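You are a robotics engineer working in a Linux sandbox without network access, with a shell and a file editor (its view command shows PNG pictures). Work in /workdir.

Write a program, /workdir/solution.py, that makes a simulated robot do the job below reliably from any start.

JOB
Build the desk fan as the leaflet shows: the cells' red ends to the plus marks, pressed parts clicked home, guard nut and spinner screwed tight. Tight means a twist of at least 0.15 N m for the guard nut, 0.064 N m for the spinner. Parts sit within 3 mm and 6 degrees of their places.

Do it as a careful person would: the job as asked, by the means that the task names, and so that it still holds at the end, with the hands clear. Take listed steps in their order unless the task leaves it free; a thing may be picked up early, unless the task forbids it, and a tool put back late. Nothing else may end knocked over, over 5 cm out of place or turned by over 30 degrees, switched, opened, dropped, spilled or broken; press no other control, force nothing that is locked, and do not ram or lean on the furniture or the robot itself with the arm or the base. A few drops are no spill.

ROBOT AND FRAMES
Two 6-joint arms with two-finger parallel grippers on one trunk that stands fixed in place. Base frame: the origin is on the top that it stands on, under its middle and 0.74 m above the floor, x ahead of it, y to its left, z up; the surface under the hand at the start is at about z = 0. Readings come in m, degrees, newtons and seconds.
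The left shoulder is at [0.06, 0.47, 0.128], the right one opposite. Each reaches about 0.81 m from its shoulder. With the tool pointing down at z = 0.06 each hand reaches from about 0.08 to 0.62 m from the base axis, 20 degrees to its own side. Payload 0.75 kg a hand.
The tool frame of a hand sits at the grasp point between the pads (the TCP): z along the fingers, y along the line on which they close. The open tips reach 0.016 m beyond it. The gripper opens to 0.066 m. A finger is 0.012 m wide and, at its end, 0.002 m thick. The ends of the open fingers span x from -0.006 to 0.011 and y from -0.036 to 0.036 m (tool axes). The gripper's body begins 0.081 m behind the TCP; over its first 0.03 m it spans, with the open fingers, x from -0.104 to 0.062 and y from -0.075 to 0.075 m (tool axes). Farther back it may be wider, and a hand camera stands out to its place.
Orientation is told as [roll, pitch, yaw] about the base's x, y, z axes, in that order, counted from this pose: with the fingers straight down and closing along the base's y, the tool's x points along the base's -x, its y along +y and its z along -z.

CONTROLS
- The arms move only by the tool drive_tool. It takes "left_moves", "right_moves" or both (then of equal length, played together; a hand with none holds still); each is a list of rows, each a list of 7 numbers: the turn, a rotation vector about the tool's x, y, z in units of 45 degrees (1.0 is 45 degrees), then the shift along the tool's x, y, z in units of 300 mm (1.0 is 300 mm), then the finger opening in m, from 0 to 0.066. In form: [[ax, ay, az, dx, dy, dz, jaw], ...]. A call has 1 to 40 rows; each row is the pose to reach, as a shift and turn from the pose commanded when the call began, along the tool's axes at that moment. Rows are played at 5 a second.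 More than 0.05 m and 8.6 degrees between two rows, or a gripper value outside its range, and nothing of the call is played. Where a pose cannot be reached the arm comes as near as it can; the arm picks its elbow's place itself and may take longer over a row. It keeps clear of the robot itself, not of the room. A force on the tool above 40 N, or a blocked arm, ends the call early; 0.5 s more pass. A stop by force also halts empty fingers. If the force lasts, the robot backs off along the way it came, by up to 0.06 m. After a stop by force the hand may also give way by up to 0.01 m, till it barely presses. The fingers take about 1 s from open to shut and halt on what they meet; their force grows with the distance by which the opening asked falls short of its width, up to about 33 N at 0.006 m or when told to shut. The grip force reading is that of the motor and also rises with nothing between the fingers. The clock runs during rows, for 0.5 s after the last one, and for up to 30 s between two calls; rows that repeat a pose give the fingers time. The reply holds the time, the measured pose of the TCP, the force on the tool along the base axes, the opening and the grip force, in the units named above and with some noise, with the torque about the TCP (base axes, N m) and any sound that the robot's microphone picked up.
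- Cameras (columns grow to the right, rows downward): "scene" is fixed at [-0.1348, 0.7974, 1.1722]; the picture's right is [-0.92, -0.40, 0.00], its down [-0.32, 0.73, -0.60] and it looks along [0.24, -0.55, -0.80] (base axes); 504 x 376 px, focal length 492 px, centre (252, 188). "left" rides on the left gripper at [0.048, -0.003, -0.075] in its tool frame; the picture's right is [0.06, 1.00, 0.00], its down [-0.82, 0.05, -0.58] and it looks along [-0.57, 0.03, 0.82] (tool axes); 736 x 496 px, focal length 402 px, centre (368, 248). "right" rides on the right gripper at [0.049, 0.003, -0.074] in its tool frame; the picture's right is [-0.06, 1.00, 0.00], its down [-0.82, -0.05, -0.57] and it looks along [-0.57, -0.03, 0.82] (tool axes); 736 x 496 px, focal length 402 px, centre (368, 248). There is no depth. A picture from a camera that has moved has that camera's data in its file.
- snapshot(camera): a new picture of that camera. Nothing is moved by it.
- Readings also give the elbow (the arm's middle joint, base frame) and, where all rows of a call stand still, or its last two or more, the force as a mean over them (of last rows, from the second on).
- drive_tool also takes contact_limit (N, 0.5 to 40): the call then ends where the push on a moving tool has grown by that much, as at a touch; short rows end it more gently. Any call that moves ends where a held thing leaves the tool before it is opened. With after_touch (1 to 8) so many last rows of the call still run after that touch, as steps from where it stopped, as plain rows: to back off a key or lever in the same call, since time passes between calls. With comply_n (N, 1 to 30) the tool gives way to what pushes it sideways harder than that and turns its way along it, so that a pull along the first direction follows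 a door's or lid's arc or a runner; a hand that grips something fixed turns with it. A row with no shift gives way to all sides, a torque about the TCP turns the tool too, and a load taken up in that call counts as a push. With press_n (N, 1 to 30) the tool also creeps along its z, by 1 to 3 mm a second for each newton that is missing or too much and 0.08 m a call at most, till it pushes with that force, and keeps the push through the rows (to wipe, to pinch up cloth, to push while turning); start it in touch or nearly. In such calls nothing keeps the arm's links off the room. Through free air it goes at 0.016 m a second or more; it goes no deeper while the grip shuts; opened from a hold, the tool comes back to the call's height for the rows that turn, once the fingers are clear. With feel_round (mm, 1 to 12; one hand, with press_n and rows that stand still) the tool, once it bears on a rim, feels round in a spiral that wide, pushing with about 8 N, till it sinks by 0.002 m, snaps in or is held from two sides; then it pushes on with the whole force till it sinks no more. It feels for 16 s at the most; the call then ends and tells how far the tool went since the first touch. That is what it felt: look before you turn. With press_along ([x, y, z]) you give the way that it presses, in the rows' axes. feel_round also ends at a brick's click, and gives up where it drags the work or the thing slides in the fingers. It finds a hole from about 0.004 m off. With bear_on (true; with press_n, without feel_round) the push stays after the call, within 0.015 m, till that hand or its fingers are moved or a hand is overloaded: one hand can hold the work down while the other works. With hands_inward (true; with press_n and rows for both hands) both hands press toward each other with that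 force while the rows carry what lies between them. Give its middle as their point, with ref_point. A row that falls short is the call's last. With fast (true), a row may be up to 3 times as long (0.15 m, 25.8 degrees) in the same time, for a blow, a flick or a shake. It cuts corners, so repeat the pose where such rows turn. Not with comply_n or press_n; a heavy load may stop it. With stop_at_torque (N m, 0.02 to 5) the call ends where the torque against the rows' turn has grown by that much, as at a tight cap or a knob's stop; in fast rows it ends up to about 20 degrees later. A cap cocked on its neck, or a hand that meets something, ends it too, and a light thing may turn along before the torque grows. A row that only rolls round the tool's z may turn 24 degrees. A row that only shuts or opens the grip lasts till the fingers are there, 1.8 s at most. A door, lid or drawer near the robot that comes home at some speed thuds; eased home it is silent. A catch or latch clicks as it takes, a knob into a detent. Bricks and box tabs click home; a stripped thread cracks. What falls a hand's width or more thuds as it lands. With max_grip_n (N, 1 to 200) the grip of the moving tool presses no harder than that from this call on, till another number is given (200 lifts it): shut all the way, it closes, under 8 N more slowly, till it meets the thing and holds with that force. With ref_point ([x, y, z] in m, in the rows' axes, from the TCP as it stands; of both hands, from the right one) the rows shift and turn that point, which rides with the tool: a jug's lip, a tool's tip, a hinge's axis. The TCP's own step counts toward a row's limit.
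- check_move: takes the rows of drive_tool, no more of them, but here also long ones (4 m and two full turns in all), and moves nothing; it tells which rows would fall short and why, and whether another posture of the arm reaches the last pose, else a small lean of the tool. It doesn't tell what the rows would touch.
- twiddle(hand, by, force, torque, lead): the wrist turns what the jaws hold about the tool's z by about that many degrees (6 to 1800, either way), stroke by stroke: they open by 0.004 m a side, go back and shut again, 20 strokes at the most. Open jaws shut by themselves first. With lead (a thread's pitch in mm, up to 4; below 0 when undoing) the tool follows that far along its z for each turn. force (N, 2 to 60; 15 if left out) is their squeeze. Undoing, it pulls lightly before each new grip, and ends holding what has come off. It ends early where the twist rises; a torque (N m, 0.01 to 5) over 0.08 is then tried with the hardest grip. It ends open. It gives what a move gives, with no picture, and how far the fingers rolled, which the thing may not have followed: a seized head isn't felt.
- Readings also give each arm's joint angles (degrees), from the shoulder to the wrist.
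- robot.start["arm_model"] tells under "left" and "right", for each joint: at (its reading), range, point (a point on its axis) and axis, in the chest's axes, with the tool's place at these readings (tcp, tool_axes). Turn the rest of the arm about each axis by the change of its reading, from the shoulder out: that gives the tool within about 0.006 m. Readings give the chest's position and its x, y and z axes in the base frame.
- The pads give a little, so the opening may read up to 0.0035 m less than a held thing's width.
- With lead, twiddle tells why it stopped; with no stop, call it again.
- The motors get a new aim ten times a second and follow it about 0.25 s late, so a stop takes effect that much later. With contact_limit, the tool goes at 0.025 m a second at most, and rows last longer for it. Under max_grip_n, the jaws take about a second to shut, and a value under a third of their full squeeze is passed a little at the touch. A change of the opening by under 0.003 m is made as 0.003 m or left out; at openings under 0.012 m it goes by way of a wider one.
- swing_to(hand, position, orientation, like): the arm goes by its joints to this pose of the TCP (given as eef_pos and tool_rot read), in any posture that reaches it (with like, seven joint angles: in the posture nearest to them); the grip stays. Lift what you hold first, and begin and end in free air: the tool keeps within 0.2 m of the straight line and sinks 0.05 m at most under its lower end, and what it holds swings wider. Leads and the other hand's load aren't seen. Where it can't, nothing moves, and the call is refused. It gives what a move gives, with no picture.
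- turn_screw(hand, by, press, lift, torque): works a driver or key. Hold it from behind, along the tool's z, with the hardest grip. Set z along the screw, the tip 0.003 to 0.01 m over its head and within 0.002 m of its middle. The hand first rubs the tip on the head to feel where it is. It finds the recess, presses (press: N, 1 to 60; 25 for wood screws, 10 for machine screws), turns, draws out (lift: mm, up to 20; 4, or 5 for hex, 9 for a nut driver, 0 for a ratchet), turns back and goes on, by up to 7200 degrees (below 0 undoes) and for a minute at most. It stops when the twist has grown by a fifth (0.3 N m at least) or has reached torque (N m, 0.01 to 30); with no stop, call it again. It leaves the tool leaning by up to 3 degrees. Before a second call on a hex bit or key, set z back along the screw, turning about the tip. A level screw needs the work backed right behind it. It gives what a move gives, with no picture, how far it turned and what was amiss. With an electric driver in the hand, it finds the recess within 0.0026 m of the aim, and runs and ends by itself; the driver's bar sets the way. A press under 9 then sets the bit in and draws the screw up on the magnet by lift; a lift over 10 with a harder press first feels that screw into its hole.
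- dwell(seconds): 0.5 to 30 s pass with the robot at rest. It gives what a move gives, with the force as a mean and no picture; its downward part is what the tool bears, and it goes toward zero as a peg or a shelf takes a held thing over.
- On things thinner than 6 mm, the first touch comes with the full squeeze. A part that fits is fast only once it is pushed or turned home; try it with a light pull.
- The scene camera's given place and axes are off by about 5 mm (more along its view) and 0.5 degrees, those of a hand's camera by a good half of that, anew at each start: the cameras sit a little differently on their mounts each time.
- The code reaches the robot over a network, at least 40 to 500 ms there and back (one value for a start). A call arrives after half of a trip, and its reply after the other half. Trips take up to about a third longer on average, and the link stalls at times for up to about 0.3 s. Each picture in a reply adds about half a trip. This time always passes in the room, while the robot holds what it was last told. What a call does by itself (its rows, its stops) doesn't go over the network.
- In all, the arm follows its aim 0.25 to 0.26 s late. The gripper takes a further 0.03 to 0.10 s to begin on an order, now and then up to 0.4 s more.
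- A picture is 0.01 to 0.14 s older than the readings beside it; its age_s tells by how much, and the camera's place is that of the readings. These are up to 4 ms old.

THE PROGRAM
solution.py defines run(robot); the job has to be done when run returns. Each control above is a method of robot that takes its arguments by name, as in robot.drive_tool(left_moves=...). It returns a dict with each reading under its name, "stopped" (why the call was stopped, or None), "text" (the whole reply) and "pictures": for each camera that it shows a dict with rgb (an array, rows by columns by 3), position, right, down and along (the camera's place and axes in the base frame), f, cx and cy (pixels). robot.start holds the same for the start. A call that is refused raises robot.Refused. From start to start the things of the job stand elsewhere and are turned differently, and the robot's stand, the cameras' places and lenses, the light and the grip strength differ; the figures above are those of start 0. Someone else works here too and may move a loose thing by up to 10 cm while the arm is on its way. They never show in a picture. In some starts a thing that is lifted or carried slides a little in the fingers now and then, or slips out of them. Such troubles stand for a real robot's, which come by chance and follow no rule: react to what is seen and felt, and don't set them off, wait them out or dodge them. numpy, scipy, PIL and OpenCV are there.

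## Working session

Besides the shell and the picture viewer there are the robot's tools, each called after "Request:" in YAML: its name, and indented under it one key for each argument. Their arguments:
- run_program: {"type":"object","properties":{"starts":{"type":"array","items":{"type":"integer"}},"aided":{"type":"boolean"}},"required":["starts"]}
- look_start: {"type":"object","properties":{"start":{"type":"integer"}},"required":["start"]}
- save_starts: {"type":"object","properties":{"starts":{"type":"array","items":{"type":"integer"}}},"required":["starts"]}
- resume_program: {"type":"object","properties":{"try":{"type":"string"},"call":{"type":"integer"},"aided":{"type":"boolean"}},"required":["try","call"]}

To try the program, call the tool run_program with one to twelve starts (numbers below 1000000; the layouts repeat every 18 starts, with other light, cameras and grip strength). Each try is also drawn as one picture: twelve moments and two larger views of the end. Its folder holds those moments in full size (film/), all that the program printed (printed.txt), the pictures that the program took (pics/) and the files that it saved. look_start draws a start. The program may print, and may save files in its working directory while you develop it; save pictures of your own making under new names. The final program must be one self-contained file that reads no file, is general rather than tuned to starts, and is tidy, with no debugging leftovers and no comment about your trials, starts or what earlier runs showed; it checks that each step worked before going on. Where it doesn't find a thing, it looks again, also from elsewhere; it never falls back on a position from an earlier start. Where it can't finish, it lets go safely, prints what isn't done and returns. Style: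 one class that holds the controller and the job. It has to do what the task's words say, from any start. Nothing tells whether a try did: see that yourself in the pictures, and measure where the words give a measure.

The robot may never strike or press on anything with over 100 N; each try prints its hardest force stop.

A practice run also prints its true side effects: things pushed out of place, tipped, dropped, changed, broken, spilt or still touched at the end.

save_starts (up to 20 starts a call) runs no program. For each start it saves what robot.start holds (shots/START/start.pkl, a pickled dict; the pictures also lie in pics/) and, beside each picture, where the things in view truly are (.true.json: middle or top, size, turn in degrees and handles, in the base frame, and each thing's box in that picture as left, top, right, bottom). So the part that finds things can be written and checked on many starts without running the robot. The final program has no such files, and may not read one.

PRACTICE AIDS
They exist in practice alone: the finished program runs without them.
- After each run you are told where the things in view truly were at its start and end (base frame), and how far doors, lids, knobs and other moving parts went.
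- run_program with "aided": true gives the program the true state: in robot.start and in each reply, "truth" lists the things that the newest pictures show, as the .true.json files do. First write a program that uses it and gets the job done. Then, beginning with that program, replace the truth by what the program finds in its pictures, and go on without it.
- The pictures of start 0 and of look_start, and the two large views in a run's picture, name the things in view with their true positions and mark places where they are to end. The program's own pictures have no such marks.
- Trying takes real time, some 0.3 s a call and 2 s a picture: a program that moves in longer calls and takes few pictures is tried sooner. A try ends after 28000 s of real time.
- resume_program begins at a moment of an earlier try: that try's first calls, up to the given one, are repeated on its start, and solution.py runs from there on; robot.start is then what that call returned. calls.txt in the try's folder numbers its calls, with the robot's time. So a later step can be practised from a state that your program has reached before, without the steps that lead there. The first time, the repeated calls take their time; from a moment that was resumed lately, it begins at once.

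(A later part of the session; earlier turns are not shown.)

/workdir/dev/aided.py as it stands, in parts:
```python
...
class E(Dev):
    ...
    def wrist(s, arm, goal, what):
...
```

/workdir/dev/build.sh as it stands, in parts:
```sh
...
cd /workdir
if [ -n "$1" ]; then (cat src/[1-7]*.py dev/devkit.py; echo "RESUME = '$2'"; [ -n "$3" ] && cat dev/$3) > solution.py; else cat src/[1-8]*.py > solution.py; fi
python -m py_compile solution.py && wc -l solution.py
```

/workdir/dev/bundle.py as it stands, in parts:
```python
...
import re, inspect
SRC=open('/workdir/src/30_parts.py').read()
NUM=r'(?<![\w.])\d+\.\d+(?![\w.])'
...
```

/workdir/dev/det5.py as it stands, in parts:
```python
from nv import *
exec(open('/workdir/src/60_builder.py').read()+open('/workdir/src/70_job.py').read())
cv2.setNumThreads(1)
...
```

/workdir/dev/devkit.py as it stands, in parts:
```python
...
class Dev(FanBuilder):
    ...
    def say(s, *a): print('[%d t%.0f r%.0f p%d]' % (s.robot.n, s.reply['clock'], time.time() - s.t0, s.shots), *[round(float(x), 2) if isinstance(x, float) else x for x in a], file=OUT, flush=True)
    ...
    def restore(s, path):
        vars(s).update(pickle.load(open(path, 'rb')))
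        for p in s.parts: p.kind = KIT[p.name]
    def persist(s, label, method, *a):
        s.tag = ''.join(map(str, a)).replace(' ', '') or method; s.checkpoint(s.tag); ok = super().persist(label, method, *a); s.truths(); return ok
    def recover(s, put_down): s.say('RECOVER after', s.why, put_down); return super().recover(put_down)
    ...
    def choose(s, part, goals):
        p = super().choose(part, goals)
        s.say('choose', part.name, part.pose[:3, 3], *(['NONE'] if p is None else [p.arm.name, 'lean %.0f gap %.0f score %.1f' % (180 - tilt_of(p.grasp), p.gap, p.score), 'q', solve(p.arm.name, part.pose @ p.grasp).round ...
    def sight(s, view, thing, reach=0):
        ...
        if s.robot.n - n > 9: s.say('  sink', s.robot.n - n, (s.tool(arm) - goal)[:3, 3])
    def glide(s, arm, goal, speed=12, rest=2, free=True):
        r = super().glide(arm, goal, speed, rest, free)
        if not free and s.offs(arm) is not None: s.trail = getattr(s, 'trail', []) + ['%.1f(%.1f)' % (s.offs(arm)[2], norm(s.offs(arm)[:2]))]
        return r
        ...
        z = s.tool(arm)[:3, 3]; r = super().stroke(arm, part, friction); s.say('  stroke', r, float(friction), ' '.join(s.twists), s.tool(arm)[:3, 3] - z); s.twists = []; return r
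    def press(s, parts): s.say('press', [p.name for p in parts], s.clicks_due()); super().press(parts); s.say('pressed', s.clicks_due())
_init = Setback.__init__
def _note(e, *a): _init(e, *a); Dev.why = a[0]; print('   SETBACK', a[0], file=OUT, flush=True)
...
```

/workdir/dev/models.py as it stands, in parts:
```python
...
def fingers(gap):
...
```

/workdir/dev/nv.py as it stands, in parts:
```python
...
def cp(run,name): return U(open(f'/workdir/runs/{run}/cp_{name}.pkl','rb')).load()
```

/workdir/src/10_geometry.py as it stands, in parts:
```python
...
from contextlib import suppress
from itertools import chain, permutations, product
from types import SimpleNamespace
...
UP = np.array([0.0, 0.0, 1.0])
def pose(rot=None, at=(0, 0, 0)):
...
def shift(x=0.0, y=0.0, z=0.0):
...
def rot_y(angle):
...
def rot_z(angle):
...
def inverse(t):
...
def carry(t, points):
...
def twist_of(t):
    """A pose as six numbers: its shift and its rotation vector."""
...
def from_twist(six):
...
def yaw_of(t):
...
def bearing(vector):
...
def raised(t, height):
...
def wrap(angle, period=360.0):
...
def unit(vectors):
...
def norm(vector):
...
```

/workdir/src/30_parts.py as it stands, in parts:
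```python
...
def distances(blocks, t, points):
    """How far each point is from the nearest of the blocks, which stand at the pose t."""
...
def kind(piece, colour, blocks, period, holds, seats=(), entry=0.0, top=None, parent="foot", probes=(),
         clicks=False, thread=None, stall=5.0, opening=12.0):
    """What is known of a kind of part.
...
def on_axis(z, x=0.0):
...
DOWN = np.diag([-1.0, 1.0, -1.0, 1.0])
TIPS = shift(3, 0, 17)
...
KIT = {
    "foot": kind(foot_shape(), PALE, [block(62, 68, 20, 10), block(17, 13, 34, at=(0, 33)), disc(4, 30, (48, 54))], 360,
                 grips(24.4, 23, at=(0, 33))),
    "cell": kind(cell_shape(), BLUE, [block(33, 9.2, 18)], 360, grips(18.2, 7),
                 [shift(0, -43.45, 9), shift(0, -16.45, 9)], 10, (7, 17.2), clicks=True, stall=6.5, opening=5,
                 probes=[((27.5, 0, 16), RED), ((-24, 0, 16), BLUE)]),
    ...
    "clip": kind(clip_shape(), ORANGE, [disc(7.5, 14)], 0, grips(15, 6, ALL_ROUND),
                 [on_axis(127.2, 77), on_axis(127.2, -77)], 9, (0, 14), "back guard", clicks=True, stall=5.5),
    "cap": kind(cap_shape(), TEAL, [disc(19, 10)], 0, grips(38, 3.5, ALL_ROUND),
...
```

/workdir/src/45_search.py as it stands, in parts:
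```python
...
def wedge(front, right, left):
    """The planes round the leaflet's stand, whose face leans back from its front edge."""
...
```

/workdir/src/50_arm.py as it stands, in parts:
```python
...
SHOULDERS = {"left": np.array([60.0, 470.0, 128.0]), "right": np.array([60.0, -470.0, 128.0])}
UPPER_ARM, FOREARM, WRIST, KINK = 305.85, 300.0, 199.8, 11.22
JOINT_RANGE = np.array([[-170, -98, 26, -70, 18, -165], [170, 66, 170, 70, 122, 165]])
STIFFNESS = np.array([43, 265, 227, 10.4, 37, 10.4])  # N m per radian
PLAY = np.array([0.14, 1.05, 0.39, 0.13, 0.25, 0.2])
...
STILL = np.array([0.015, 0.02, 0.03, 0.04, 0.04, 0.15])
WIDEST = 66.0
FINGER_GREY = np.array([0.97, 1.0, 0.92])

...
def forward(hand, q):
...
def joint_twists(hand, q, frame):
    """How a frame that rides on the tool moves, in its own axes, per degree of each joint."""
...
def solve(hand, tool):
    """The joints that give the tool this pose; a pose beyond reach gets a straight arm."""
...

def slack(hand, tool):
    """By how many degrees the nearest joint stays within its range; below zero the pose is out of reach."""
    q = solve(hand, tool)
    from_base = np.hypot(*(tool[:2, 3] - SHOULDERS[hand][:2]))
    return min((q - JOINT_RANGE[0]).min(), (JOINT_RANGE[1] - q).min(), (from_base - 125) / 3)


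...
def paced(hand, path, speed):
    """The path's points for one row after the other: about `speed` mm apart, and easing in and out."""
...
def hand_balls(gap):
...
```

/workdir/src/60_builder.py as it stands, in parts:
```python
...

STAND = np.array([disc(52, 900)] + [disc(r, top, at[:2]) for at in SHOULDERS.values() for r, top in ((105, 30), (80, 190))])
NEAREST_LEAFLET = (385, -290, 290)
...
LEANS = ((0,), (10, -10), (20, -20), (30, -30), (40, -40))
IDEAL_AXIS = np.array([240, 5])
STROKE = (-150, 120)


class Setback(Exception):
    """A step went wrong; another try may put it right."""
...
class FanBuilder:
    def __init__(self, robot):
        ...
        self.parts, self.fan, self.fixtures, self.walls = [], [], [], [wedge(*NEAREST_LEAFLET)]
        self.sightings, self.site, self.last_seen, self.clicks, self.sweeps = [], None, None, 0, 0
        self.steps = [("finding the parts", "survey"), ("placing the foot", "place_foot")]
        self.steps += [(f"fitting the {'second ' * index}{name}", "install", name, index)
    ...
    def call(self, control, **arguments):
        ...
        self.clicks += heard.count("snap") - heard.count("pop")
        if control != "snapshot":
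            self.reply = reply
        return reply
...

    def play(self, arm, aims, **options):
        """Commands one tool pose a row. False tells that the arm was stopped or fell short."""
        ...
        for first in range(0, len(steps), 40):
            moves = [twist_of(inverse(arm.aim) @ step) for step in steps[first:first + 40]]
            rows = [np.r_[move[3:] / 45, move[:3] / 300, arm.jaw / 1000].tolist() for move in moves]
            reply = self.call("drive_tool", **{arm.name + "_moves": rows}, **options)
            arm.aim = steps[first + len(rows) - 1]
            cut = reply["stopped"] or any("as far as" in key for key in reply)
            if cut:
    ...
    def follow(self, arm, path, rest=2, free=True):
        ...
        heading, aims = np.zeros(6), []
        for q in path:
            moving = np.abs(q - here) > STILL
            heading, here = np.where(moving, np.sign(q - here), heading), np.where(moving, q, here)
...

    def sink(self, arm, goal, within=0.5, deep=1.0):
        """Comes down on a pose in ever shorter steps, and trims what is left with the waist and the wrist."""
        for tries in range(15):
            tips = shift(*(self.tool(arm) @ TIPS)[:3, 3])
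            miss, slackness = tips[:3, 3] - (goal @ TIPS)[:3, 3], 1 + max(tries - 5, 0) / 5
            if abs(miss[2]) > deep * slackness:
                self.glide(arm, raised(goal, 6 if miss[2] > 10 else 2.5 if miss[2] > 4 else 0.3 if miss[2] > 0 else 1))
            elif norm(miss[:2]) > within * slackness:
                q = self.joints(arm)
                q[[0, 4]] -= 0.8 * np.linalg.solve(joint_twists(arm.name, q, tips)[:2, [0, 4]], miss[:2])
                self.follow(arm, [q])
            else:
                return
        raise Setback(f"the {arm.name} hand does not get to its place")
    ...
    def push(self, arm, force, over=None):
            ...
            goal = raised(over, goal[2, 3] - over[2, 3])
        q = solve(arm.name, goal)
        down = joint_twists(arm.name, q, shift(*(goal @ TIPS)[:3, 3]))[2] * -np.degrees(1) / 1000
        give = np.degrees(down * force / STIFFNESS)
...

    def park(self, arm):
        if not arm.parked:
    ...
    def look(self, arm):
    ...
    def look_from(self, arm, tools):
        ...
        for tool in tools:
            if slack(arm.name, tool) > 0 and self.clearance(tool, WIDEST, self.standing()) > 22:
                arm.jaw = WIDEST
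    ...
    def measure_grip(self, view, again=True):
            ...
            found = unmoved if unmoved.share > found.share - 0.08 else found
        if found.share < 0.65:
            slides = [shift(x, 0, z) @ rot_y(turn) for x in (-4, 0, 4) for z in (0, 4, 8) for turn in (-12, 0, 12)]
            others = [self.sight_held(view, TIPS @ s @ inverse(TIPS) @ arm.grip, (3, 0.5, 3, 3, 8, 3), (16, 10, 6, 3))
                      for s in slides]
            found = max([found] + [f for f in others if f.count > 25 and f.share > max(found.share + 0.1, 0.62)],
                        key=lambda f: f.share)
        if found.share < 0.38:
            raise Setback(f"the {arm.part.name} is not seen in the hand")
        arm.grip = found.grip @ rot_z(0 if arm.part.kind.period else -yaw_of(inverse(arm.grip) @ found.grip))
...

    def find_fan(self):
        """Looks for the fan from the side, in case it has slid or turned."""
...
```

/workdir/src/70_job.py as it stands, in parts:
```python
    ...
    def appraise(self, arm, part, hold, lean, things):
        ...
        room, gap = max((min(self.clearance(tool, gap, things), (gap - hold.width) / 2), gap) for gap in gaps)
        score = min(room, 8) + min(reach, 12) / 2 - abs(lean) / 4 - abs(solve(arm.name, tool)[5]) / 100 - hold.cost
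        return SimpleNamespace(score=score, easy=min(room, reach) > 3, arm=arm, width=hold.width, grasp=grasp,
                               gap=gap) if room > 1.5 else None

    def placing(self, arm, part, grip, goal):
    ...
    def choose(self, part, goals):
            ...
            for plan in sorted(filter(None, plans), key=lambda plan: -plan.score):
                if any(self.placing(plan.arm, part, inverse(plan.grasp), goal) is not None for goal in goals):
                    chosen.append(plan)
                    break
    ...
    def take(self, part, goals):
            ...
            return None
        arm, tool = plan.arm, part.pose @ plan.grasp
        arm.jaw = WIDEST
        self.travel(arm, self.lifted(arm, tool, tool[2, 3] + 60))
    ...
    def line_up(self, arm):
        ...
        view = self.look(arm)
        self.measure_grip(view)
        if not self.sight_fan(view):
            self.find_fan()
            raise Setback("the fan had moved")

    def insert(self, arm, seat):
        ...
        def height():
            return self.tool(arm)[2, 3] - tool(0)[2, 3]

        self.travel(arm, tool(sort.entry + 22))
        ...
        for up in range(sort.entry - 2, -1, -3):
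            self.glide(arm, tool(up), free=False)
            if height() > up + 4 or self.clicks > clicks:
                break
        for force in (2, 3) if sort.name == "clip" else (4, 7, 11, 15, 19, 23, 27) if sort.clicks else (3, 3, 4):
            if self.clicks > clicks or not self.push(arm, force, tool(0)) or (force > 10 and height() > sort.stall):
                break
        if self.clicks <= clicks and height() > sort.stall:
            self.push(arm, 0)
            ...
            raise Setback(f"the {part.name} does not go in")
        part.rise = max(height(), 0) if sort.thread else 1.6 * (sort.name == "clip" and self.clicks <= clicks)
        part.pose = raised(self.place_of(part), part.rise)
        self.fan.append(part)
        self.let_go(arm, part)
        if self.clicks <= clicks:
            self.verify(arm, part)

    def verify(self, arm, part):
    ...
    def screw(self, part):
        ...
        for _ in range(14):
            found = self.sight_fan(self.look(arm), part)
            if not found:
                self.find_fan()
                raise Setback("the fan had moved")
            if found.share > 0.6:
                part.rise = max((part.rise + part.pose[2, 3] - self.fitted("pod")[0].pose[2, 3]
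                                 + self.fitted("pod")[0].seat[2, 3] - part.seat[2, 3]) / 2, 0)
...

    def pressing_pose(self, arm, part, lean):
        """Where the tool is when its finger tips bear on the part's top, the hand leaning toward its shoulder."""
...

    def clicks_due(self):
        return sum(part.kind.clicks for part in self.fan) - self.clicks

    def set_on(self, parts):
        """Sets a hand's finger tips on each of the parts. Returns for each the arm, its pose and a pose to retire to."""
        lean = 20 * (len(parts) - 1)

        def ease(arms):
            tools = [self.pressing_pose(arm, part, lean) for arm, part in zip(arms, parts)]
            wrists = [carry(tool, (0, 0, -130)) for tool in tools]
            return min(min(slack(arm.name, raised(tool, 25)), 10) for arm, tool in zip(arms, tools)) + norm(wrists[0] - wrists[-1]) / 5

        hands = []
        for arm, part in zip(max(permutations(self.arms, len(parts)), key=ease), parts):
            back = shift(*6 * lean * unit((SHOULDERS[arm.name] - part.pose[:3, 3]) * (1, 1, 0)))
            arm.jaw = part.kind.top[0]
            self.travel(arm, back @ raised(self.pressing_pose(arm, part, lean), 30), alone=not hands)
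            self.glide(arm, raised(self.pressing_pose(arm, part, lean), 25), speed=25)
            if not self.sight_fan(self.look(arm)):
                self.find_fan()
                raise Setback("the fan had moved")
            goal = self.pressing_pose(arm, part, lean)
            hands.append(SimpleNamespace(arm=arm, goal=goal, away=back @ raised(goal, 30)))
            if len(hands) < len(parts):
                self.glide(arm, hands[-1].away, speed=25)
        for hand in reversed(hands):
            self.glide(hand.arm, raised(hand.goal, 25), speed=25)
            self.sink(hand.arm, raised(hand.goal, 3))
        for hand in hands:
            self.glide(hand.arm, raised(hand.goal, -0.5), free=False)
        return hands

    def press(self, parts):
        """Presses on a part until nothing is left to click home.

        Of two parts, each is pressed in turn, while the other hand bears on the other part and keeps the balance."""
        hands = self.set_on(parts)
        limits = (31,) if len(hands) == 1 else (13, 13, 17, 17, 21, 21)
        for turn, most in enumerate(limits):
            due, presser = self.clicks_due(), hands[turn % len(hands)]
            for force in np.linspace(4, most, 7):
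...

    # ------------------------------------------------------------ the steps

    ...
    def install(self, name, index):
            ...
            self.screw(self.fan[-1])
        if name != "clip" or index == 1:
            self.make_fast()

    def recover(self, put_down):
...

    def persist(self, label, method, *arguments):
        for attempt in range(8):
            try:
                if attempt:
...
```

```bash
cd /workdir; cp -r src /tmp/src_before; python - <<'E'
import re
def sub(path, old, new, count=1):
    s=open(path).read()
    assert old in s, (path, old)
    s=s.replace(old,new) if count==0 else s.replace(old,new,count)
    open(path,'w').write(s)
A='src/50_arm.py'; B='src/60_builder.py'; J='src/70_job.py'; P='src/30_parts.py'
sub(A,'''JOINT_RANGE = np.array([[-170, -98, 26, -70, 18, -165], [170, 66, 170, 70, 122, 165]])
''','''JOINT_ENDS = np.array([[-174, -103, 16, -174, 3, -174], [174, 69, 177, 174, 125, 174]])
JOINT_RANGE = np.array([[-170, -98, 26, -70, 18, -165], [170, 66, 170, 70, 122, 165]])
LEVEL_RANGE = np.array([[-170, -98, 26, -150, 30, -165], [170, 66, 170, 150, 115, 165]])
''')
sub(A,'''WIDEST = 66.0
''','''LAZY = np.array([0, 0, 1.5, 0.5, 0, 0.4])
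WIDEST = 66.0
''')
sub(A,'''def slack(hand, tool):
    """By how many degrees the nearest joint stays within its range; below zero the pose is out of reach."""
    q = solve(hand, tool)
    from_base = np.hypot(*(tool[:2, 3] - SHOULDERS[hand][:2]))
    return min((q - JOINT_RANGE[0]).min(), (JOINT_RANGE[1] - q).min(), (from_base - 125) / 3)
''','''def from_base(arm, t):
    return norm(t[:2, 3] - SHOULDERS[arm.name][:2])


def slack(arm, tool, limits=JOINT_RANGE):
    """By how many degrees the nearest joint stays within its range; below zero the pose is out of reach."""
    q = solve(arm.name, tool) - arm.offsets[:6]
    return min((q - limits[0]).min(), (limits[1] - q).min(), (from_base(arm, tool) - 100) / 4)


def aimed(arm, goal, q, movers):
    """The joints q, with the movers so changed that the finger tips, or the part that they hold, lie as at the goal.

    Two movers leave the height as it comes."""
    q, frame, count = q.copy(), arm.grip if arm.part else TIPS, len(movers)
    for _ in range(2):
        at = shift(*(forward(arm.name, q) @ frame)[:3, 3])
        q[movers] += np.linalg.solve(joint_twists(arm.name, q, at)[:count, movers], (goal @ frame - at)[:count, 3])
    return q
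''')
for f in (B,J):
    s=open(f).read(); s=s.replace('slack(arm.name,','slack(arm,'); open(f,'w').write(s)
sub(B,'''for r, top in ((105, 30), (80, 190))])''','''for r, top in ((108, 80), (80, 190))])''')
sub(B,'''        if control != "snapshot":
''','''        if control not in ("snapshot", "check_move"):
''')
sub(B,'''    def play(self, arm, aims, **options):''','''    def rows(self, arm, aims):
        moves = [twist_of(inverse(arm.aim) @ aim) for aim in aims]
        return {arm.name + "_moves": [np.r_[move[3:] / 45, move[:3] / 300, arm.jaw / 1000].tolist() for move in moves]}

    def play(self, arm, aims, **options):''')
sub(B,'''            moves = [twist_of(inverse(arm.aim) @ step) for step in steps[first:first + 40]]
            rows = [np.r_[move[3:] / 45, move[:3] / 300, arm.jaw / 1000].tolist() for move in moves]
            reply = self.call("drive_tool", **{arm.name + "_moves": rows}, **options)
            arm.aim = steps[first + len(rows) - 1]
''','''            reply = self.call("drive_tool", **self.rows(arm, steps[first:first + 40]), **options)
            arm.aim = steps[:first + 40][-1]
''')
sub(B,'''        for q in path:
            moving''','''        for q in np.clip(path, *JOINT_ENDS + arm.offsets[:6] - arm.sag + np.outer((1, -1), PLAY)):
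            moving''')
sub(B,'''    def sink(self, arm, goal, within=0.5, deep=1.0):
        """Comes down on a pose in ever shorter steps, and trims what is left with the waist and the wrist."""
        for tries in range(15):
            tips = shift(*(self.tool(arm) @ TIPS)[:3, 3])
            miss, slackness = tips[:3, 3] - (goal @ TIPS)[:3, 3], 1 + max(tries - 5, 0) / 5
            if abs(miss[2]) > deep * slackness:
                self.glide(arm, raised(goal, 6 if miss[2] > 10 else 2.5 if miss[2] > 4 else 0.3 if miss[2] > 0 else 1))
            elif norm(miss[:2]) > within * slackness:
                q = self.joints(arm)
                q[[0, 4]] -= 0.8 * np.linalg.solve(joint_twists(arm.name, q, tips)[:2, [0, 4]], miss[:2])
                self.follow(arm, [q])
            else:
''','''    def miss(self, arm, goal):
        """How far the finger tips, or the part that they hold, lie from their place at the goal."""
        return ((self.tool(arm) - goal) @ (arm.grip if arm.part else TIPS))[:3, 3]

    def nearby(self, arm, goal):
        """Joints for a pose close by. Since joints start with a jerk, those that can be spared stay as they are."""
        here, exact = self.joints(arm), solve(arm.name, goal)
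        return aimed(arm, goal, np.where(np.abs(exact - here) < LAZY, here, exact), [0, 1, 4])

    def creep(self, arm, goal, free=True):
        self.follow(arm, paced(arm.name, [self.joints(arm), self.nearby(arm, goal)], 12), free=free)

    def trim(self, arm, goal, movers=(0, 4), free=True):
        """Takes up most of a small miss with the joints that move finely: the waist and those of the wrist."""
        here = self.joints(arm)
        self.follow(arm, [here + 0.8 * (aimed(arm, goal, here, list(movers)) - here)], free=free)

    def sink(self, arm, goal, within=0.5, deep=1.0):
        """Comes down on a pose in ever shorter steps."""
        for tries in range(16):
            miss, slackness = self.miss(arm, goal), 1 + max(tries - 6, 0) / 5
            if miss[2] > 4:
                self.glide(arm, raised(goal, 6 if miss[2] > 10 else 2.5))
            elif abs(miss[2]) > deep * slackness:
                self.creep(arm, raised(goal, 0.3 if miss[2] > 0 else 1))
            elif norm(miss[:2]) > within * slackness:
                self.trim(arm, goal)
            else:
''')
sub(B,'''        q = solve(arm.name, goal)
        down =''','''        q = self.nearby(arm, goal)
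        down =''')
sub(B,'''    def park(self, arm):''','''    def meets_itself(self, arm, tool):
        """Whether the robot tells that the arm would meet its own base on coming down to the pose."""
        if from_base(arm, tool) > 240:
            return False
        self.park(arm)
        closer = shift(*4 * unit((SHOULDERS[arm.name] - tool[:3, 3]) * (1, 1, 0)) - 3 * UP) @ tool
        here, there = self.read_joints(arm), solve(arm.name, closer) - arm.offsets[:6]
        over = np.r_[there[0], here[1:5], there[5]]
        way = [(here + over) / 2, over, (over + there) / 2, there]
        return "body" in self.call("check_move", **self.rows(arm, [forward(arm.name, q) for q in way]))["text"]

    def park(self, arm):''')
sub(B,'''        self.sightings, self.site, self.last_seen, self.clicks, self.sweeps = [], None, None, 0, 0
''','''        self.sightings, self.tried, self.site, self.last_seen, self.clicks, self.sweeps = [], [], None, None, 0, 0
''')
# plans
sub(J,'''        score = min(room, 8) + min(reach, 12) / 2 - abs(lean) / 4 - abs(solve(arm.name, tool)[5]) / 100 - hold.cost
        return SimpleNamespace(score=score, easy=min(room, reach) > 3, arm=arm, width=hold.width, grasp=grasp,
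                               gap=gap) if room > 1.5 else None
''','''        key = (arm.name, id(part), id(hold), lean)
        worn = max(self.tried.count(key) - 1, 0)
        score = min(room, 8) + min(reach, 12) / 2 - abs(lean) / 4 - abs(solve(arm.name, tool)[5]) / 100 - hold.cost - 4 * worn
        return SimpleNamespace(score=score, easy=min(room, reach) > 3 and not worn, key=key, arm=arm, width=hold.width,
                               grasp=grasp, gap=gap) if room > 1.5 else None
''')
sub(J,'''                if any(self.placing(plan.arm, part, inverse(plan.grasp), goal) is not None for goal in goals):
''','''                if (any(self.placing(plan.arm, part, inverse(plan.grasp), goal) is not None for goal in goals)
                        and not self.meets_itself(plan.arm, part.pose @ plan.grasp)):
''')
sub(J,'''        arm, tool = plan.arm, part.pose @ plan.grasp
''','''        self.tried.append(plan.key)
        arm, tool = plan.arm, part.pose @ plan.grasp
''')
sub(J,'''    def persist(self, label, method, *arguments):
''','''    def persist(self, label, method, *arguments):
        self.tried = []
''')
sub(J,'''            self.glide(arm, tool(up), free=False)
            if height() > up + 4 or self.clicks > clicks:
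                break
''','''            self.creep(arm, tool(up), free=False)
            if height() > up + 4 or self.clicks > clicks:
                break
            if norm(self.miss(arm, tool(up))[:2]) > 0.7:
                self.trim(arm, tool(up), free=False)
''')
sub(J,'''            if self.clicks > clicks or not self.push(arm, force, tool(0)) or (force > 10 and height() > sort.stall):
                break
''','''            if self.clicks > clicks or not self.push(arm, force, tool(0)) or (force > 10 and not -3 < height() < sort.stall):
                break
''')
sub(J,'''            return self.tool(arm)[2, 3] - tool(0)[2, 3]
''','''            return self.miss(arm, tool(0))[2]
''')
s=open(J).read()
a=s.index('    def pressing_pose('); b=s.index('    # ------------------------------------------------------------ the steps')
s=s[:a]+'''    def clicks_due(self):
        return sum(part.kind.clicks for part in self.fan) - self.clicks

    def press(self, part):
        """Sets the finger tips on a part and presses on it until nothing is left to click home."""
        def tool(arm, up=0):
            top = raised(self.place_of(part), part.rise + part.kind.top[1] + up)
            facing = wrap(bearing(top[:3, 3] - SHOULDERS[arm.name]) - yaw_of(top))
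            return top @ rot_z(180 * (abs(facing) > 90) if part.kind.period else facing) @ DOWN @ inverse(TIPS)

        arm = max(self.arms, key=lambda arm: min(slack(arm, tool(arm, 25)), 10) - arm.parked)
        arm.jaw = part.kind.top[0]
        self.travel(arm, tool(arm, 25))
        self.watch_fan(self.look(arm))
        self.sink(arm, tool(arm, 3))
        self.creep(arm, tool(arm, -0.5), free=False)
        for force in np.linspace(4, 31, 7):
            if self.clicks_due() > 0:
                self.push(arm, force, tool(arm))
        self.push(arm, 0)
        self.rise(arm, 30)

    def stances(self, clip):
        """The level poses, as seen from the clip's place, that have one finger tip over the clip and one under its ear."""
        place, guard = self.place_of(clip), self.fitted("back guard")[0]
        things = self.loose() + self.fixtures
        for arm, heading, flip in product(self.arms, range(0, 360, 5), (90, -90)):
            stance = shift(z=3) @ rot_z(heading) @ rot_y(90) @ rot_z(flip) @ shift(z=1.5) @ inverse(TIPS)
            tools = [place @ stance @ shift(z=-back) for back in (0, 50)]
            reach = min(slack(arm, tool, LEVEL_RANGE) for tool in tools)
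            if reach > 0:
                balls = hand_balls(PINCH_GAP)
                beside = (distances(guard.kind.blocks[:1], guard.pose, carry(tools[0], balls[:, :3]) * (1, 1, 0)) - balls[:, 3]).min()
                room = min(self.clearance(tool, PINCH_GAP, things) for tool in tools)
                yield min(reach, 10) + 4 * min(beside, 5) + min(room, 30), arm, stance

    def pinch(self, clip):
        """Squeezes a clip home between the fingers. A push from above would lever the pod out or tip the fan."""
        _, arm, stance = max(self.stances(clip), key=lambda option: option[0])

        def tool(back):
            return self.place_of(clip) @ stance @ shift(z=-back)

        arm.jaw = PINCH_GAP
        self.travel(arm, tool(50))
        for back in (20, 0):
            self.watch_fan(self.look(arm))
            self.glide(arm, tool(back))
            for _ in range(6):
                if norm(self.miss(arm, tool(back))) > 0.7:
                    self.trim(arm, tool(back), movers=(0, 3, 4))
        self.set_jaw(arm, 0)
        self.play(arm, [arm.aim] * 3)
        self.set_jaw(arm, PINCH_GAP)
        self.glide(arm, tool(50), speed=20)
        clip.rise = 0.0

    def make_fast(self):
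        """Presses the newest part home, and whatever may have come apart, until every click has been heard."""
        newest = self.fan[-1]
        axial = [p for p in self.fan[1:] if norm((p.seat - on_axis(0))[:2, 3]) < 1][-1:]
        for part in [newest] + [p for p in axial + self.fitted("clip") if p is not newest]:
            if self.clicks_due() > 0:
                (self.pinch if part.name == "clip" else self.press)(part)
        if self.clicks_due() > 0:
            self.verify(self.free_arms(newest.pose[:3, 3])[0], newest)
        self.clicks += self.clicks_due()

'''+s[b:]
open(J,'w').write(s)
sub(J,'''        if name != "clip" or index == 1:
            self.make_fast()
''','''        self.make_fast()
''')
sub(J,'''        self.measure_grip(view)
        if not self.sight_fan(view):
            self.find_fan()
            raise Setback("the fan had moved")
''','''        self.measure_grip(view)
        self.watch_fan(view)
''')
sub(J,'''            found = self.sight_fan(self.look(arm), part)
            if not found:
                self.find_fan()
                raise Setback("the fan had moved")
            if found.share > 0.6:
''','''            if self.watch_fan(self.look(arm), part).share > 0.6:
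''')
sub(B,'''    def find_fan(self):''','''    def watch_fan(self, view, doubtful=None):
        """Sights the fan before the hand goes to it. If it has moved, it is looked for and the step begins anew."""
        found = self.sight_fan(view, doubtful)
        if not found:
            self.find_fan()
            raise Setback("the fan had moved")
        return found

    def find_fan(self):''')
sub(B,'''STROKE = (-150, 120)
''','''STROKE = (-150, 120)
PINCH_GAP = 46.0
''')
sub('src/10_geometry.py','chain, permutations, product','chain, product')
sub(P,'''9, (0, 14), "back guard", clicks=True''','''9, None, "back guard", clicks=True''')
D='dev/devkit.py'
sub(D,'''    def press(s, parts): s.say('press', [p.name for p in parts], s.clicks_due()); super().press(parts); s.say('pressed', s.clicks_due())
''','''    def press(s, part): s.say('press', part.name, s.clicks_due()); super().press(part); s.say('pressed', s.clicks_due())
    def pinch(s, part): s.say('pinch', s.clicks_due()); s.detail = True; super().pinch(part); s.detail = False; s.say('pinched', s.clicks_due())
    def trim(s, arm, goal, movers=(0, 4), free=True):
        m = s.miss(arm, goal); super().trim(arm, goal, movers, free)
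        if s.detail: s.say('  trim', m, s.miss(arm, goal), 'q', s.joints(arm).round(), 'sag', arm.sag)
        if not free: s.trail = getattr(s, 'trail', []) + ['t(%.1f)' % norm(s.miss(arm, goal)[:2])]
    def set_jaw(s, arm, width):
        t = s.tool(arm); super().set_jaw(arm, width)
        if s.detail: s.say('  jaw', float(s.gap(arm)), 'moved', (s.tool(arm) - t)[:3, 3], 'F', np.round(s.reply[arm.name + '_ft_force']), s.reply[arm.name + '_finger_force'])
    def meets_itself(s, arm, tool):
        r = super().meets_itself(arm, tool)
        if r: s.met = getattr(s, 'met', 0) + 1
        return r
''')
sub(D,'''    def glide(s, arm, goal, speed=12, rest=2, free=True):
        r = super().glide(arm, goal, speed, rest, free)
''','''    def creep(s, arm, goal, free=True):
        r = super().creep(arm, goal, free)
''')
sub(D,'''        for p in s.parts: p.kind = KIT[p.name]
''','''        for p in s.parts: p.kind = KIT[p.name]
        for a in s.arms: a.balance = getattr(a, 'balance', np.ones(3))
''')
sub(D,''''q', solve(p.arm.name, part.pose @ p.grasp).round()])); return p''',''''q', solve(p.arm.name, part.pose @ p.grasp).round()]), *['met', s.met] * bool(getattr(s, 'met', 0))); s.met = 0; return p''')
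E
dev/build.sh dev; cat dev/pfit.py | head -30; cat dev/vis.py | head -40; ls runs/024_start219/cp*; grep ===== runs/024_start2{19,20,24}/dev.txt | grep -E "clip|cap"
```

```text
2176 solution.py
from vis import *
from scipy.spatial import cKDTree
def all_rows(sh,eye): return np.vstack([sh.edges,limb_samples(sh.limbs,eye)])
def feat(r): 
    return np.c_[r[:,:3],4*(r[:,6:9]+r[:,9:12]),4*np.abs(r[:,3:6]),3*np.abs(r[:,6:9]-r[:,9:12]),10*r[:,13]]
def pfit(pairs,ties,P,names,others=lambda v:[],reaches=(4,3,2,2),most=900,sig=1.0,extra=None,verbose=True):
    """bodies have .make(P)->shape. names: params to fit."""
    nodes=[n for p in pairs for n in p]+[n for t in ties for n in(t.first,t.second) if n is not None]
    free=list({id(n):n for n in nodes if n.free}.values())
    slot={id(n):slice(6*k,6*k+6) for k,n in enumerate(free)}; N=6*len(free); P0=dict(P)
    bodies=list({id(b):b for _,b in pairs}.values())
    for reach in reaches:
        makers={b.make for b in bodies}
        base={m:m(P) for m in makers}
        pert={m:[m({**P,n:P[n]+0.1}) for n in names] for m in makers}
        for b in bodies: b.shape=base[b.make]
        found=[]
        for v,b in pairs:
            s=measure(v,b,[bb for vv,bb in pairs if vv is v]+others(v),reach,most)
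            if s is None: continue
            eye=carry(inverse(b.pose),v.pose[:3,3]); r0=all_rows(b.shape,eye)[s.index]; s.D=np.zeros((len(names),len(r0),3))
            for k,sh in enumerate(pert[b.make]):
                if sh.edges.shape==b.shape.edges.shape and np.array_equal(sh.edges,b.shape.edges) and np.array_equal(sh.limbs,b.shape.limbs): continue
                r1=all_rows(sh,eye); j=cKDTree(feat(r1)).query(feat(r0))[1]
                d=r1[j,:3]-r0[:,:3]; t=unit(r0[:,3:6]+r1[j,3:6]*np.sign((r0[:,3:6]*r1[j,3:6]).sum(1))[:,None]); d-=t*(d*t).sum(1)[:,None]
                d[np.linalg.norm(d,axis=1)>0.35]=0
                s.D[k]=d/0.1
            found.append(s)
        for blur in np.maximum(reach*np.array([.6,.45,.3,.25,.2]),0.6):
            M=1e-4*np.eye(N+len(names)); V=np.zeros(N+len(names))
import sys,pickle,glob,os,time
sys.path.insert(0,'/workdir/dev')
from mont import mont
for _f in sorted(glob.glob('/workdir/src/[1-5]*.py')): exec(compile(open(_f).read(),_f,'exec'))
np.set_printoptions(suppress=True,linewidth=200,precision=2)
TD=np.diag([-1.,1,-1,1])
def toolpose(r,h): return pose(Rotation.from_euler('xyz',r[h+'_tool_rot'],degrees=True).as_matrix(),1000*np.array(r[h+'_eef_pos']))@TD
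def load(f):
    d=pickle.load(open(f,'rb')); v=make_view(d['pic']); v.d=d; v.raw=d['pic']['rgb']; v.hand=d['cam']; v.name=os.path.basename(f)[:-4]
    if v.hand!='scene': v.tool=toolpose(d['last'],v.hand); v.gap=d['last'][v.hand+'_grip_width']*1000
    return v
def tpose(t,z=0): return shift(t['centre'][0]*1000,t['centre'][1]*1000,z)@rot_z(t['yaw'])
def draw(v,bodies,others=(),scale=2,crop=None,gamma=0.8,most=1500,img=None):
    im=(255*((v.raw if img is None else img)[...,::-1]/255.)**gamma).astype(np.uint8)
    S=[measure(v,b,list(bodies)+list(others),3,most) for b in bodies]
    S=[s for s in S if s is not None]
    if crop=='auto' and S:
        P=np.vstack([s.pixels for s in S]); lo=np.maximum(P.min(0)-12,0).astype(int); hi=(P.max(0)+12).astype(int); crop=(lo[0],lo[1],hi[0],hi[1])
    if crop is None or crop=='auto': crop=(0,0,im.shape[1],im.shape[0])
    im=im[crop[1]:crop[3],crop[0]:crop[2]]
    if scale>20: scale=scale/max(im.shape[:2])
    im=cv2.resize(im,None,fx=scale,fy=scale,interpolation=cv2.INTER_CUBIC)
    for s in S:
        g,w=misfit(s,1.0)
        for p,ww in zip(s.pixels,w):
            q=((p-crop[:2]+0.5)*scale-0.5)*16
            cv2.circle(im,(int(q[0]),int(q[1])),14,(255,0,255) if ww>0.3 else (0,220,255),-1,cv2.LINE_AA,4)
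    return im
def aim(v,point,px):
    """turn the camera about the wrist-ish centre so that point shifts by px"""
    a=unit(carry(inverse(v.pose),point)); b=unit(np.r_[(project(v,point)+px-v.centre)/v.focal,1])
    v.pose=v.pose@spin(np.degrees(np.cross(b,a)))
def ortho(v,T,z,x0,x1,y0,y1,res=8):
    X,Y=np.meshgrid(np.arange(x0,x1,1/res),np.arange(y1,y0,-1/res))
    px=project(v,carry(T,np.dstack([X,Y,0*X+z]))).astype(np.float32)
    im=cv2.remap(np.ascontiguousarray(v.raw[...,::-1]),px,None,cv2.INTER_CUBIC)
    return grid(im,x0,x1,y0,y1,res)
def grid(im,x0,x1,y0,y1,res):
    im=(255*(im/255.)**0.85).astype(np.uint8); o=im.copy()
    for x in range(int(np.ceil(x0/10))*10,int(x1)+1,10):
runs/024_start219/cp_backguard0.pkl
runs/024_start219/cp_cap0.pkl
runs/024_start219/cp_cell0.pkl
runs/024_start219/cp_cell1.pkl
runs/024_start219/cp_clip0.pkl
runs/024_start219/cp_clip1.pkl
runs/024_start219/cp_frontguard0.pkl
runs/024_start219/cp_knob0.pkl
runs/024_start219/cp_lid0.pkl
runs/024_start219/cp_nut0.pkl
runs/024_start219/cp_place_foot.pkl
runs/024_start219/cp_pod0.pkl
runs/024_start219/cp_propeller0.pkl
runs/024_start219/cp_spinner0.pkl
runs/024_start219/cp_survey.pkl
runs/024_start219/cp_yoke0.pkl
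runs/024_start219/dev.txt:[757 t1577 r1408 p110] ===== clip0
runs/024_start219/dev.txt:[789 t1632 r1450 p116] ===== clip1
runs/024_start219/dev.txt:[921 t1881 r1809 p124] ===== cap0
runs/024_start220/dev.txt:[830 t1530 r1426 p117] ===== clip0
runs/024_start220/dev.txt:[858 t1572 r1461 p123] ===== clip1
runs/024_start220/dev.txt:[988 t1782 r1746 p131] ===== cap0
runs/024_start224/dev.txt:[887 t1688 r1562 p130] ===== clip0
runs/024_start224/dev.txt:[920 t1741 r1611 p136] ===== clip1
runs/024_start224/dev.txt:[1026 t1926 r1920 p144] ===== cap0
```

```bash
cd /workdir; cat > dev/off.py <<'E'
from nv import *
for _f in sorted(glob.glob('/workdir/src/[67]*.py')): pass
exec(compile(open('/workdir/src/60_builder.py').read()+open('/workdir/src/70_job.py').read(),'job','exec'))
def offline(run,name):
    s=object.__new__(FanBuilder); vars(s).update(cp(run,name)); s.tried=[]
    for p in s.parts: p.kind=KIT[p.name]
    return s
E
cat > dev/t41.py <<'E'
from off import *
for run in ('024_start219','024_start220','024_start224'):
  for lf in (None,(385,-290,290)):
    s=offline(run,'cap0')
    if lf: s.walls=[wedge(*lf)]
    print(run,'axis',(s.fan[0].pose@on_axis(0))[:2,3],yaw_of(s.fan[0].pose),'wall',s.walls[0][0,3]/.81)
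    for c in s.fitted('clip'):
        t=time.time(); o=sorted(s.stances(c),key=lambda o:-o[0])
        print('  clip',c.pose[:2,3],len(o),'%.1fs'%(time.time()-t))
        for sc,arm,st in o[:3]:
            T=s.place_of(c)@st; print('     %.1f'%sc,arm.name,'heading %.0f'%bearing(T[:2,2]),'cam side',T[:2,0],solve(arm.name,T).round(),'cond',np.linalg.svd(joint_twists(arm.name,solve(arm.name,T),T@TIPS)[:3,[0,3,4]])[1])
E
cd dev; OMP_NUM_THREADS=1 python t41.py
```

```text
024_start219 axis [238.98   0.68] 178.10801561461798 wall 500.99999999999994
  clip [162.25   2.8 ] 116 0.2s
     55.3 right heading 63 cam side [-0.89  0.46] [  89.   17.  136. -151.   66. -103.] cond [9.12 3.76 0.8 ]
     52.1 left heading -57 cam side [-0.84 -0.54] [-92.  17. 135. 142.  68. 106.] cond [9.02 3.76 1.08]
     52.1 right heading 58 cam side [-0.84  0.54] [  92.   18.  134. -142.   67. -107.] cond [9.1  3.75 1.09]
  clip [316.08  -3.89] 116 0.2s
     60.0 left heading -132 cam side [ 0.74 -0.68] [ -38.   46.   78.  -88.   94. -147.] cond [9.51 3.78 3.51]
     60.0 left heading -132 cam side [-0.74  0.68] [-38.  47.  75. -88.  94.  32.] cond [9.5  3.78 3.55]
     60.0 left heading -127 cam side [ 0.79 -0.61] [ -38.   43.   84.  -90.   90. -144.] cond [9.57 3.78 3.37]
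024_start219 axis [238.98   0.68] 178.10801561461798 wall 385.0
  clip [162.25   2.8 ] 116 0.2s
     55.3 right heading 63 cam side [-0.89  0.46] [  89.   17.  136. -151.   66. -103.] cond [9.12 3.76 0.8 ]
     52.1 left heading -57 cam side [-0.84 -0.54] [-92.  17. 135. 142.  68. 106.] cond [9.02 3.76 1.08]
     52.1 right heading 58 cam side [-0.84  0.54] [  92.   18.  134. -142.   67. -107.] cond [9.1  3.75 1.09]
  clip [316.08  -3.89] 116 0.2s
     60.0 right heading 98 cam side [0.99 0.13] [ 42.  28. 114. 118.  70. 123.] cond [9.78 3.71 1.99]
     60.0 right heading 103 cam side [0.98 0.22] [ 40.  30. 110. 112.  72. 127.] cond [9.74 3.71 2.27]
     58.9 right heading 93 cam side [-1.   -0.04] [ 43.  27. 116. 124.  67. -60.] cond [9.8  3.72 1.79]
024_start220 axis [237.63  -1.13] -179.6987568877693 wall 492.0
  clip [160.32  -1.72] 120 0.2s
     53.2 right heading 60 cam side [-0.87  0.49] [  91.   17.  136. -147.   67. -104.] cond [9.04 3.76 0.93]
     50.7 left heading -60 cam side [-0.86 -0.51] [-91.  17. 135. 145.  67. 105.] cond [9.09 3.76 0.98]
     49.6 right heading 55 cam side [-0.82  0.57] [  94.   18.  134. -138.   68. -108.] cond [9.02 3.75 1.22]
  clip [314.21  -0.72] 118 0.2s
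     60.0 left heading -130 cam side [ 0.77 -0.64] [ -38.   43.   82.  -89.   91. -144.] cond [9.48 3.78 3.44]
     60.0 left heading -130 cam side [-0.77  0.64] [-38.  44.  80. -89.  91.  35.] cond [9.46 3.78 3.48]
     60.0 left heading -125 cam side [ 0.82 -0.57] [ -38.   41.   88.  -92.   87. -141.] cond [9.54 3.78 3.28]
024_start220 axis [237.63  -1.13] -179.6987568877693 wall 385.0
  clip [160.32  -1.72] 120 0.2s
     53.2 right heading 60 cam side [-0.87  0.49] [  91.   17.  136. -147.   67. -104.] cond [9.04 3.76 0.93]
     50.7 left heading -60 cam side [-0.86 -0.51] [-91.  17. 135. 145.  67. 105.] cond [9.09 3.76 0.98]
     49.6 right heading 55 cam side [-0.82  0.57] [  94.   18.  134. -138.   68. -108.] cond [9.02 3.75 1.22]
  clip [314.21  -0.72] 118 0.2s
     59.0 left heading -105 cam side [ 0.97 -0.25] [ -41.   31.  108. -110.   73. -128.] cond [9.77 3.72 2.36]
     59.0 right heading 105 cam side [0.96 0.27] [ 40.  31. 108. 109.  74. 129.] cond [9.75 3.72 2.41]
     56.1 left heading -100 cam side [ 0.99 -0.17] [ -42.   29.  112. -116.   70. -125.] cond [9.82 3.71 2.08]
024_start224 axis [248.17   4.53] 178.69779116188604 wall 492.0
  clip [171.02   6.  ] 120 0.2s
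     60.0 left heading -56 cam side [-0.83 -0.55] [-91.  17. 136. 142.  68. 106.] cond [9.   3.76 1.08]
     52.5 left heading -51 cam side [-0.78 -0.62] [-94.  18. 133. 134.  69. 110.] cond [8.98 3.75 1.37]
     52.1 right heading 59 cam side [-0.85  0.52] [  90.   18.  134. -146.   66. -105.] cond [9.19 3.76 0.97]
  clip [324.86   2.27] 114 0.2s
     60.0 left heading -126 cam side [ 0.81 -0.59] [ -37.   43.   84.  -90.   90. -143.] cond [9.55 3.78 3.37]
     60.0 left heading -126 cam side [-0.81  0.59] [-37.  43.  82. -90.  90.  36.] cond [9.53 3.78 3.42]
     60.0 left heading -121 cam side [ 0.85 -0.52] [ -37.   40.   90.  -94.   86. -140.] cond [9.61 3.77 3.2 ]
024_start224 axis [248.17   4.53] 178.69779116188604 wall 385.0
  clip [171.02   6.  ] 120 0.3s
     60.0 left heading -56 cam side [-0.83 -0.55] [-91.  17. 136. 142.  68. 106.] cond [9.   3.76 1.08]
     52.5 left heading -51 cam side [-0.78 -0.62] [-94.  18. 133. 134.  69. 110.] cond [8.98 3.75 1.37]
     52.1 right heading 59 cam side [-0.85  0.52] [  90.   18.  134. -146.   66. -105.] cond [9.19 3.76 0.97]
  clip [324.86   2.27] 114 0.3s
     59.4 right heading 104 cam side [0.97 0.24] [ 40.  31. 106. 110.  73. 129.] cond [9.88 3.71 2.36]
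     56.6 right heading 99 cam side [0.99 0.15] [ 41.  29. 111. 116.  70. 125.] cond [9.93 3.7  2.08]
     55.4 left heading -101 cam side [ 0.98 -0.2 ] [ -40.   30.  109. -113.   72. -127.] cond [9.84 3.71 2.25]
```

```bash
cd /workdir; for d in runs/024_start*; do awk '/=====/{n=$NF} /  held/{for(i=1;i<=NF;i++) if($i=="held" && $(i+1)<0.66) print FILENAME, n, $0}' $d/dev.txt; done | sed 's/runs.024_start//; s/.dev.txt//' | cut -c1-130 | head -40
```

```text
224 cell1 [200 t388 r480 p45]   held 0.42 202 [-0.4  0.1 -2.1 -0.  -2.7  0. ] gap 16.5
224 cell1 [202 t391 r485 p46]   held 0.42 202 [-0.1  0.  -0.  -0.  -0.1  0.1] gap 16.5
224 cell1 [206 t396 r491 p47]   held 0.43 202 [-0.   0.   0.   0.  -0.1 -0.1] gap 16.5
```

```bash
cd /workdir; python - <<'E'
import re,glob,collections
S=collections.defaultdict(list)
for f in glob.glob('runs/024_*/dev.txt'):
    for l in open(f):
        m=re.search(r'miss ([a-z ]+) \[(.*?)\]',l)
        if m and m[1]!='cell':
            k=re.findall(re.escape(m[1][:5])+r' ([01]\.\d+)/(\d+)',l)
            S[m[1]].append((float(k[-1][0]),int(k[-1][1]),[float(x) for x in m[2].split()]) if k else (0,0,[0]*6))
import numpy as np
np.set_printoptions(precision=1,suppress=True)
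for k,v in S.items():
    sh=sorted(x[0] for x in v); M=np.array([x[2] for x in v if x[0]>0.5])
    print(k,len(v),'shares',sh[:6],'med',np.median(sh),'count min',min(x[1] for x in v),'miss lo',M.min(0),'hi',M.max(0))
E
```

```text
back guard 4 shares [0.91, 0.91, 0.91, 0.94] med 0.91 count min 350 miss lo [-0.6 -0.3 -2.7 -0.4 -0.2  0.1] hi [-0.1 -0.  -0.9  0.1 -0.   0.6]
nut 43 shares [0.68, 0.73, 0.75, 0.76, 0.77, 0.78] med 0.85 count min 216 miss lo [-1.4 -0.6 -1.4 -0.3 -0.3  0. ] hi [1.  1.1 2.7 1.9 6.1 0.2]
propeller 4 shares [0.96, 0.97, 0.98, 0.98] med 0.975 count min 102 miss lo [ 0.5 -0.5 -2.  -0.2 -0.6  0. ] hi [ 0.8  0.2 -0.6  0.4 -0.2  0. ]
spinner 40 shares [0.76, 0.84, 0.84, 0.84, 0.85, 0.85] med 0.915 count min 179 miss lo [-0.6 -0.3 -0.2 -0.3 -0.6  0. ] hi [0.1 0.4 1.6 0.8 0.3 0. ]
front guard 4 shares [0.77, 0.82, 0.84, 0.85] med 0.83 count min 350 miss lo [-0.  -0.6 -0.2 -0.2 -0.2 -0.1] hi [0.1 0.  1.4 0.4 0.1 0.2]
clip 8 shares [0.66, 0.67, 0.68, 0.77, 0.78, 0.79] med 0.775 count min 99 miss lo [-0.3 -0.4 -1.1 -0.3 -0.6  0. ] hi [0.4 0.3 1.7 0.5 0.5 0. ]
```

```bash
cd /workdir; cat > /tmp/ed.py <<'E'
def sub(path, old, new, count=1):
    path='/workdir/'+{'A':'src/50_arm.py','B':'src/60_builder.py','J':'src/70_job.py','P':'src/30_parts.py','D':'dev/devkit.py','G':'src/10_geometry.py','V':'src/40_vision.py','S':'src/45_search.py'}.get(path,path)
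    s=open(path).read()
    assert old in s, (path, old)
    s=s.replace(old,new) if count==0 else s.replace(old,new,count)
    open(path,'w').write(s)
E
cp /tmp/ed.py dev/ed.py; cd dev; python - <<'E'
from ed import sub
sub('B','''        if found.share < 0.65:
            slides = [shift(x, 0, z) @ rot_y(turn) for x in (-4, 0, 4) for z in (0, 4, 8) for turn in (-12, 0, 12)]
            others = [self.sight_held(view, TIPS @ s @ inverse(TIPS) @ arm.grip, (3, 0.5, 3, 3, 8, 3), (16, 10, 6, 3))
                      for s in slides]
            found = max([found] + [f for f in others if f.count > 25 and f.share > max(found.share + 0.1, 0.62)],
                        key=lambda f: f.share)
        if found.share < 0.38:
''','''        for spread in (1, 2):
            if found.share < 0.65:
                others = [self.sight_held(view, TIPS @ from_twist(spread * np.array([x, 0, z, 0, turn, 0])) @ inverse(TIPS) @ arm.grip,
                                          (3, 0.5, 3, 5, 8, 5), (16, 10, 6, 3))
                          for x, z, turn in product((-5, 0, 5), (0, 3, 6), (-12, 0, 12))]
                found = max([found] + [f for f in others if f.count > 25 and f.share > max(found.share + 0.1, 0.62)],
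                            key=lambda f: f.share)
        if found.share < 0.5:
''')
sub('J','''            part.pose = raised(self.place_of(part), part.rise)
            found = self.sight_fan(view, part)
            if not found:
                self.find_fan()
            elif found.count > 25 and found.share > 0.5:
''','''            for guess in ASKEW:
                part.pose = raised(self.place_of(part), part.rise) @ from_twist(guess)
                found = self.sight_fan(view, part)
                if not found or found.share > 0.6:
                    break
            if not found:
                self.find_fan()
            elif found.count > 25 and found.share > 0.6:
''')
sub('J','''1.6 * (sort.name == "clip" and''','''2.2 * (sort.name == "clip" and''')
sub('B','''IDEAL_AXIS =''','''# Twists by which a part may lie off its seat.
ASKEW = np.array([(0, 0, 0, 0, 0, 0), (0, 0, 7, 0, 0, 0)] + [np.r_[0, 0, 5, 0, 0, 0] + sign * size * np.eye(6)[axis]
                 for axis, size in ((0, 5), (1, 5), (3, 10), (4, 10)) for sign in (1, -1)])
IDEAL_AXIS =''')
E
cd ..; dev/build.sh dev 024_start219/cp_clip1; head -3 runs/024_start219/calls.txt; sed -n 786,791p runs/024_start219/calls.txt | cut -c1-150
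```

```text
2183 solution.py
1 1.0 s swing_to
2 4.7 s drive_tool
3 5.8 s swing_to
786 1627.5 s drive_tool
787 1629.0 s drive_tool
788 1631.5 s drive_tool
789 1631.9 s snapshot
790 1638.6 s drive_tool
791 1639.0 s snapshot
```

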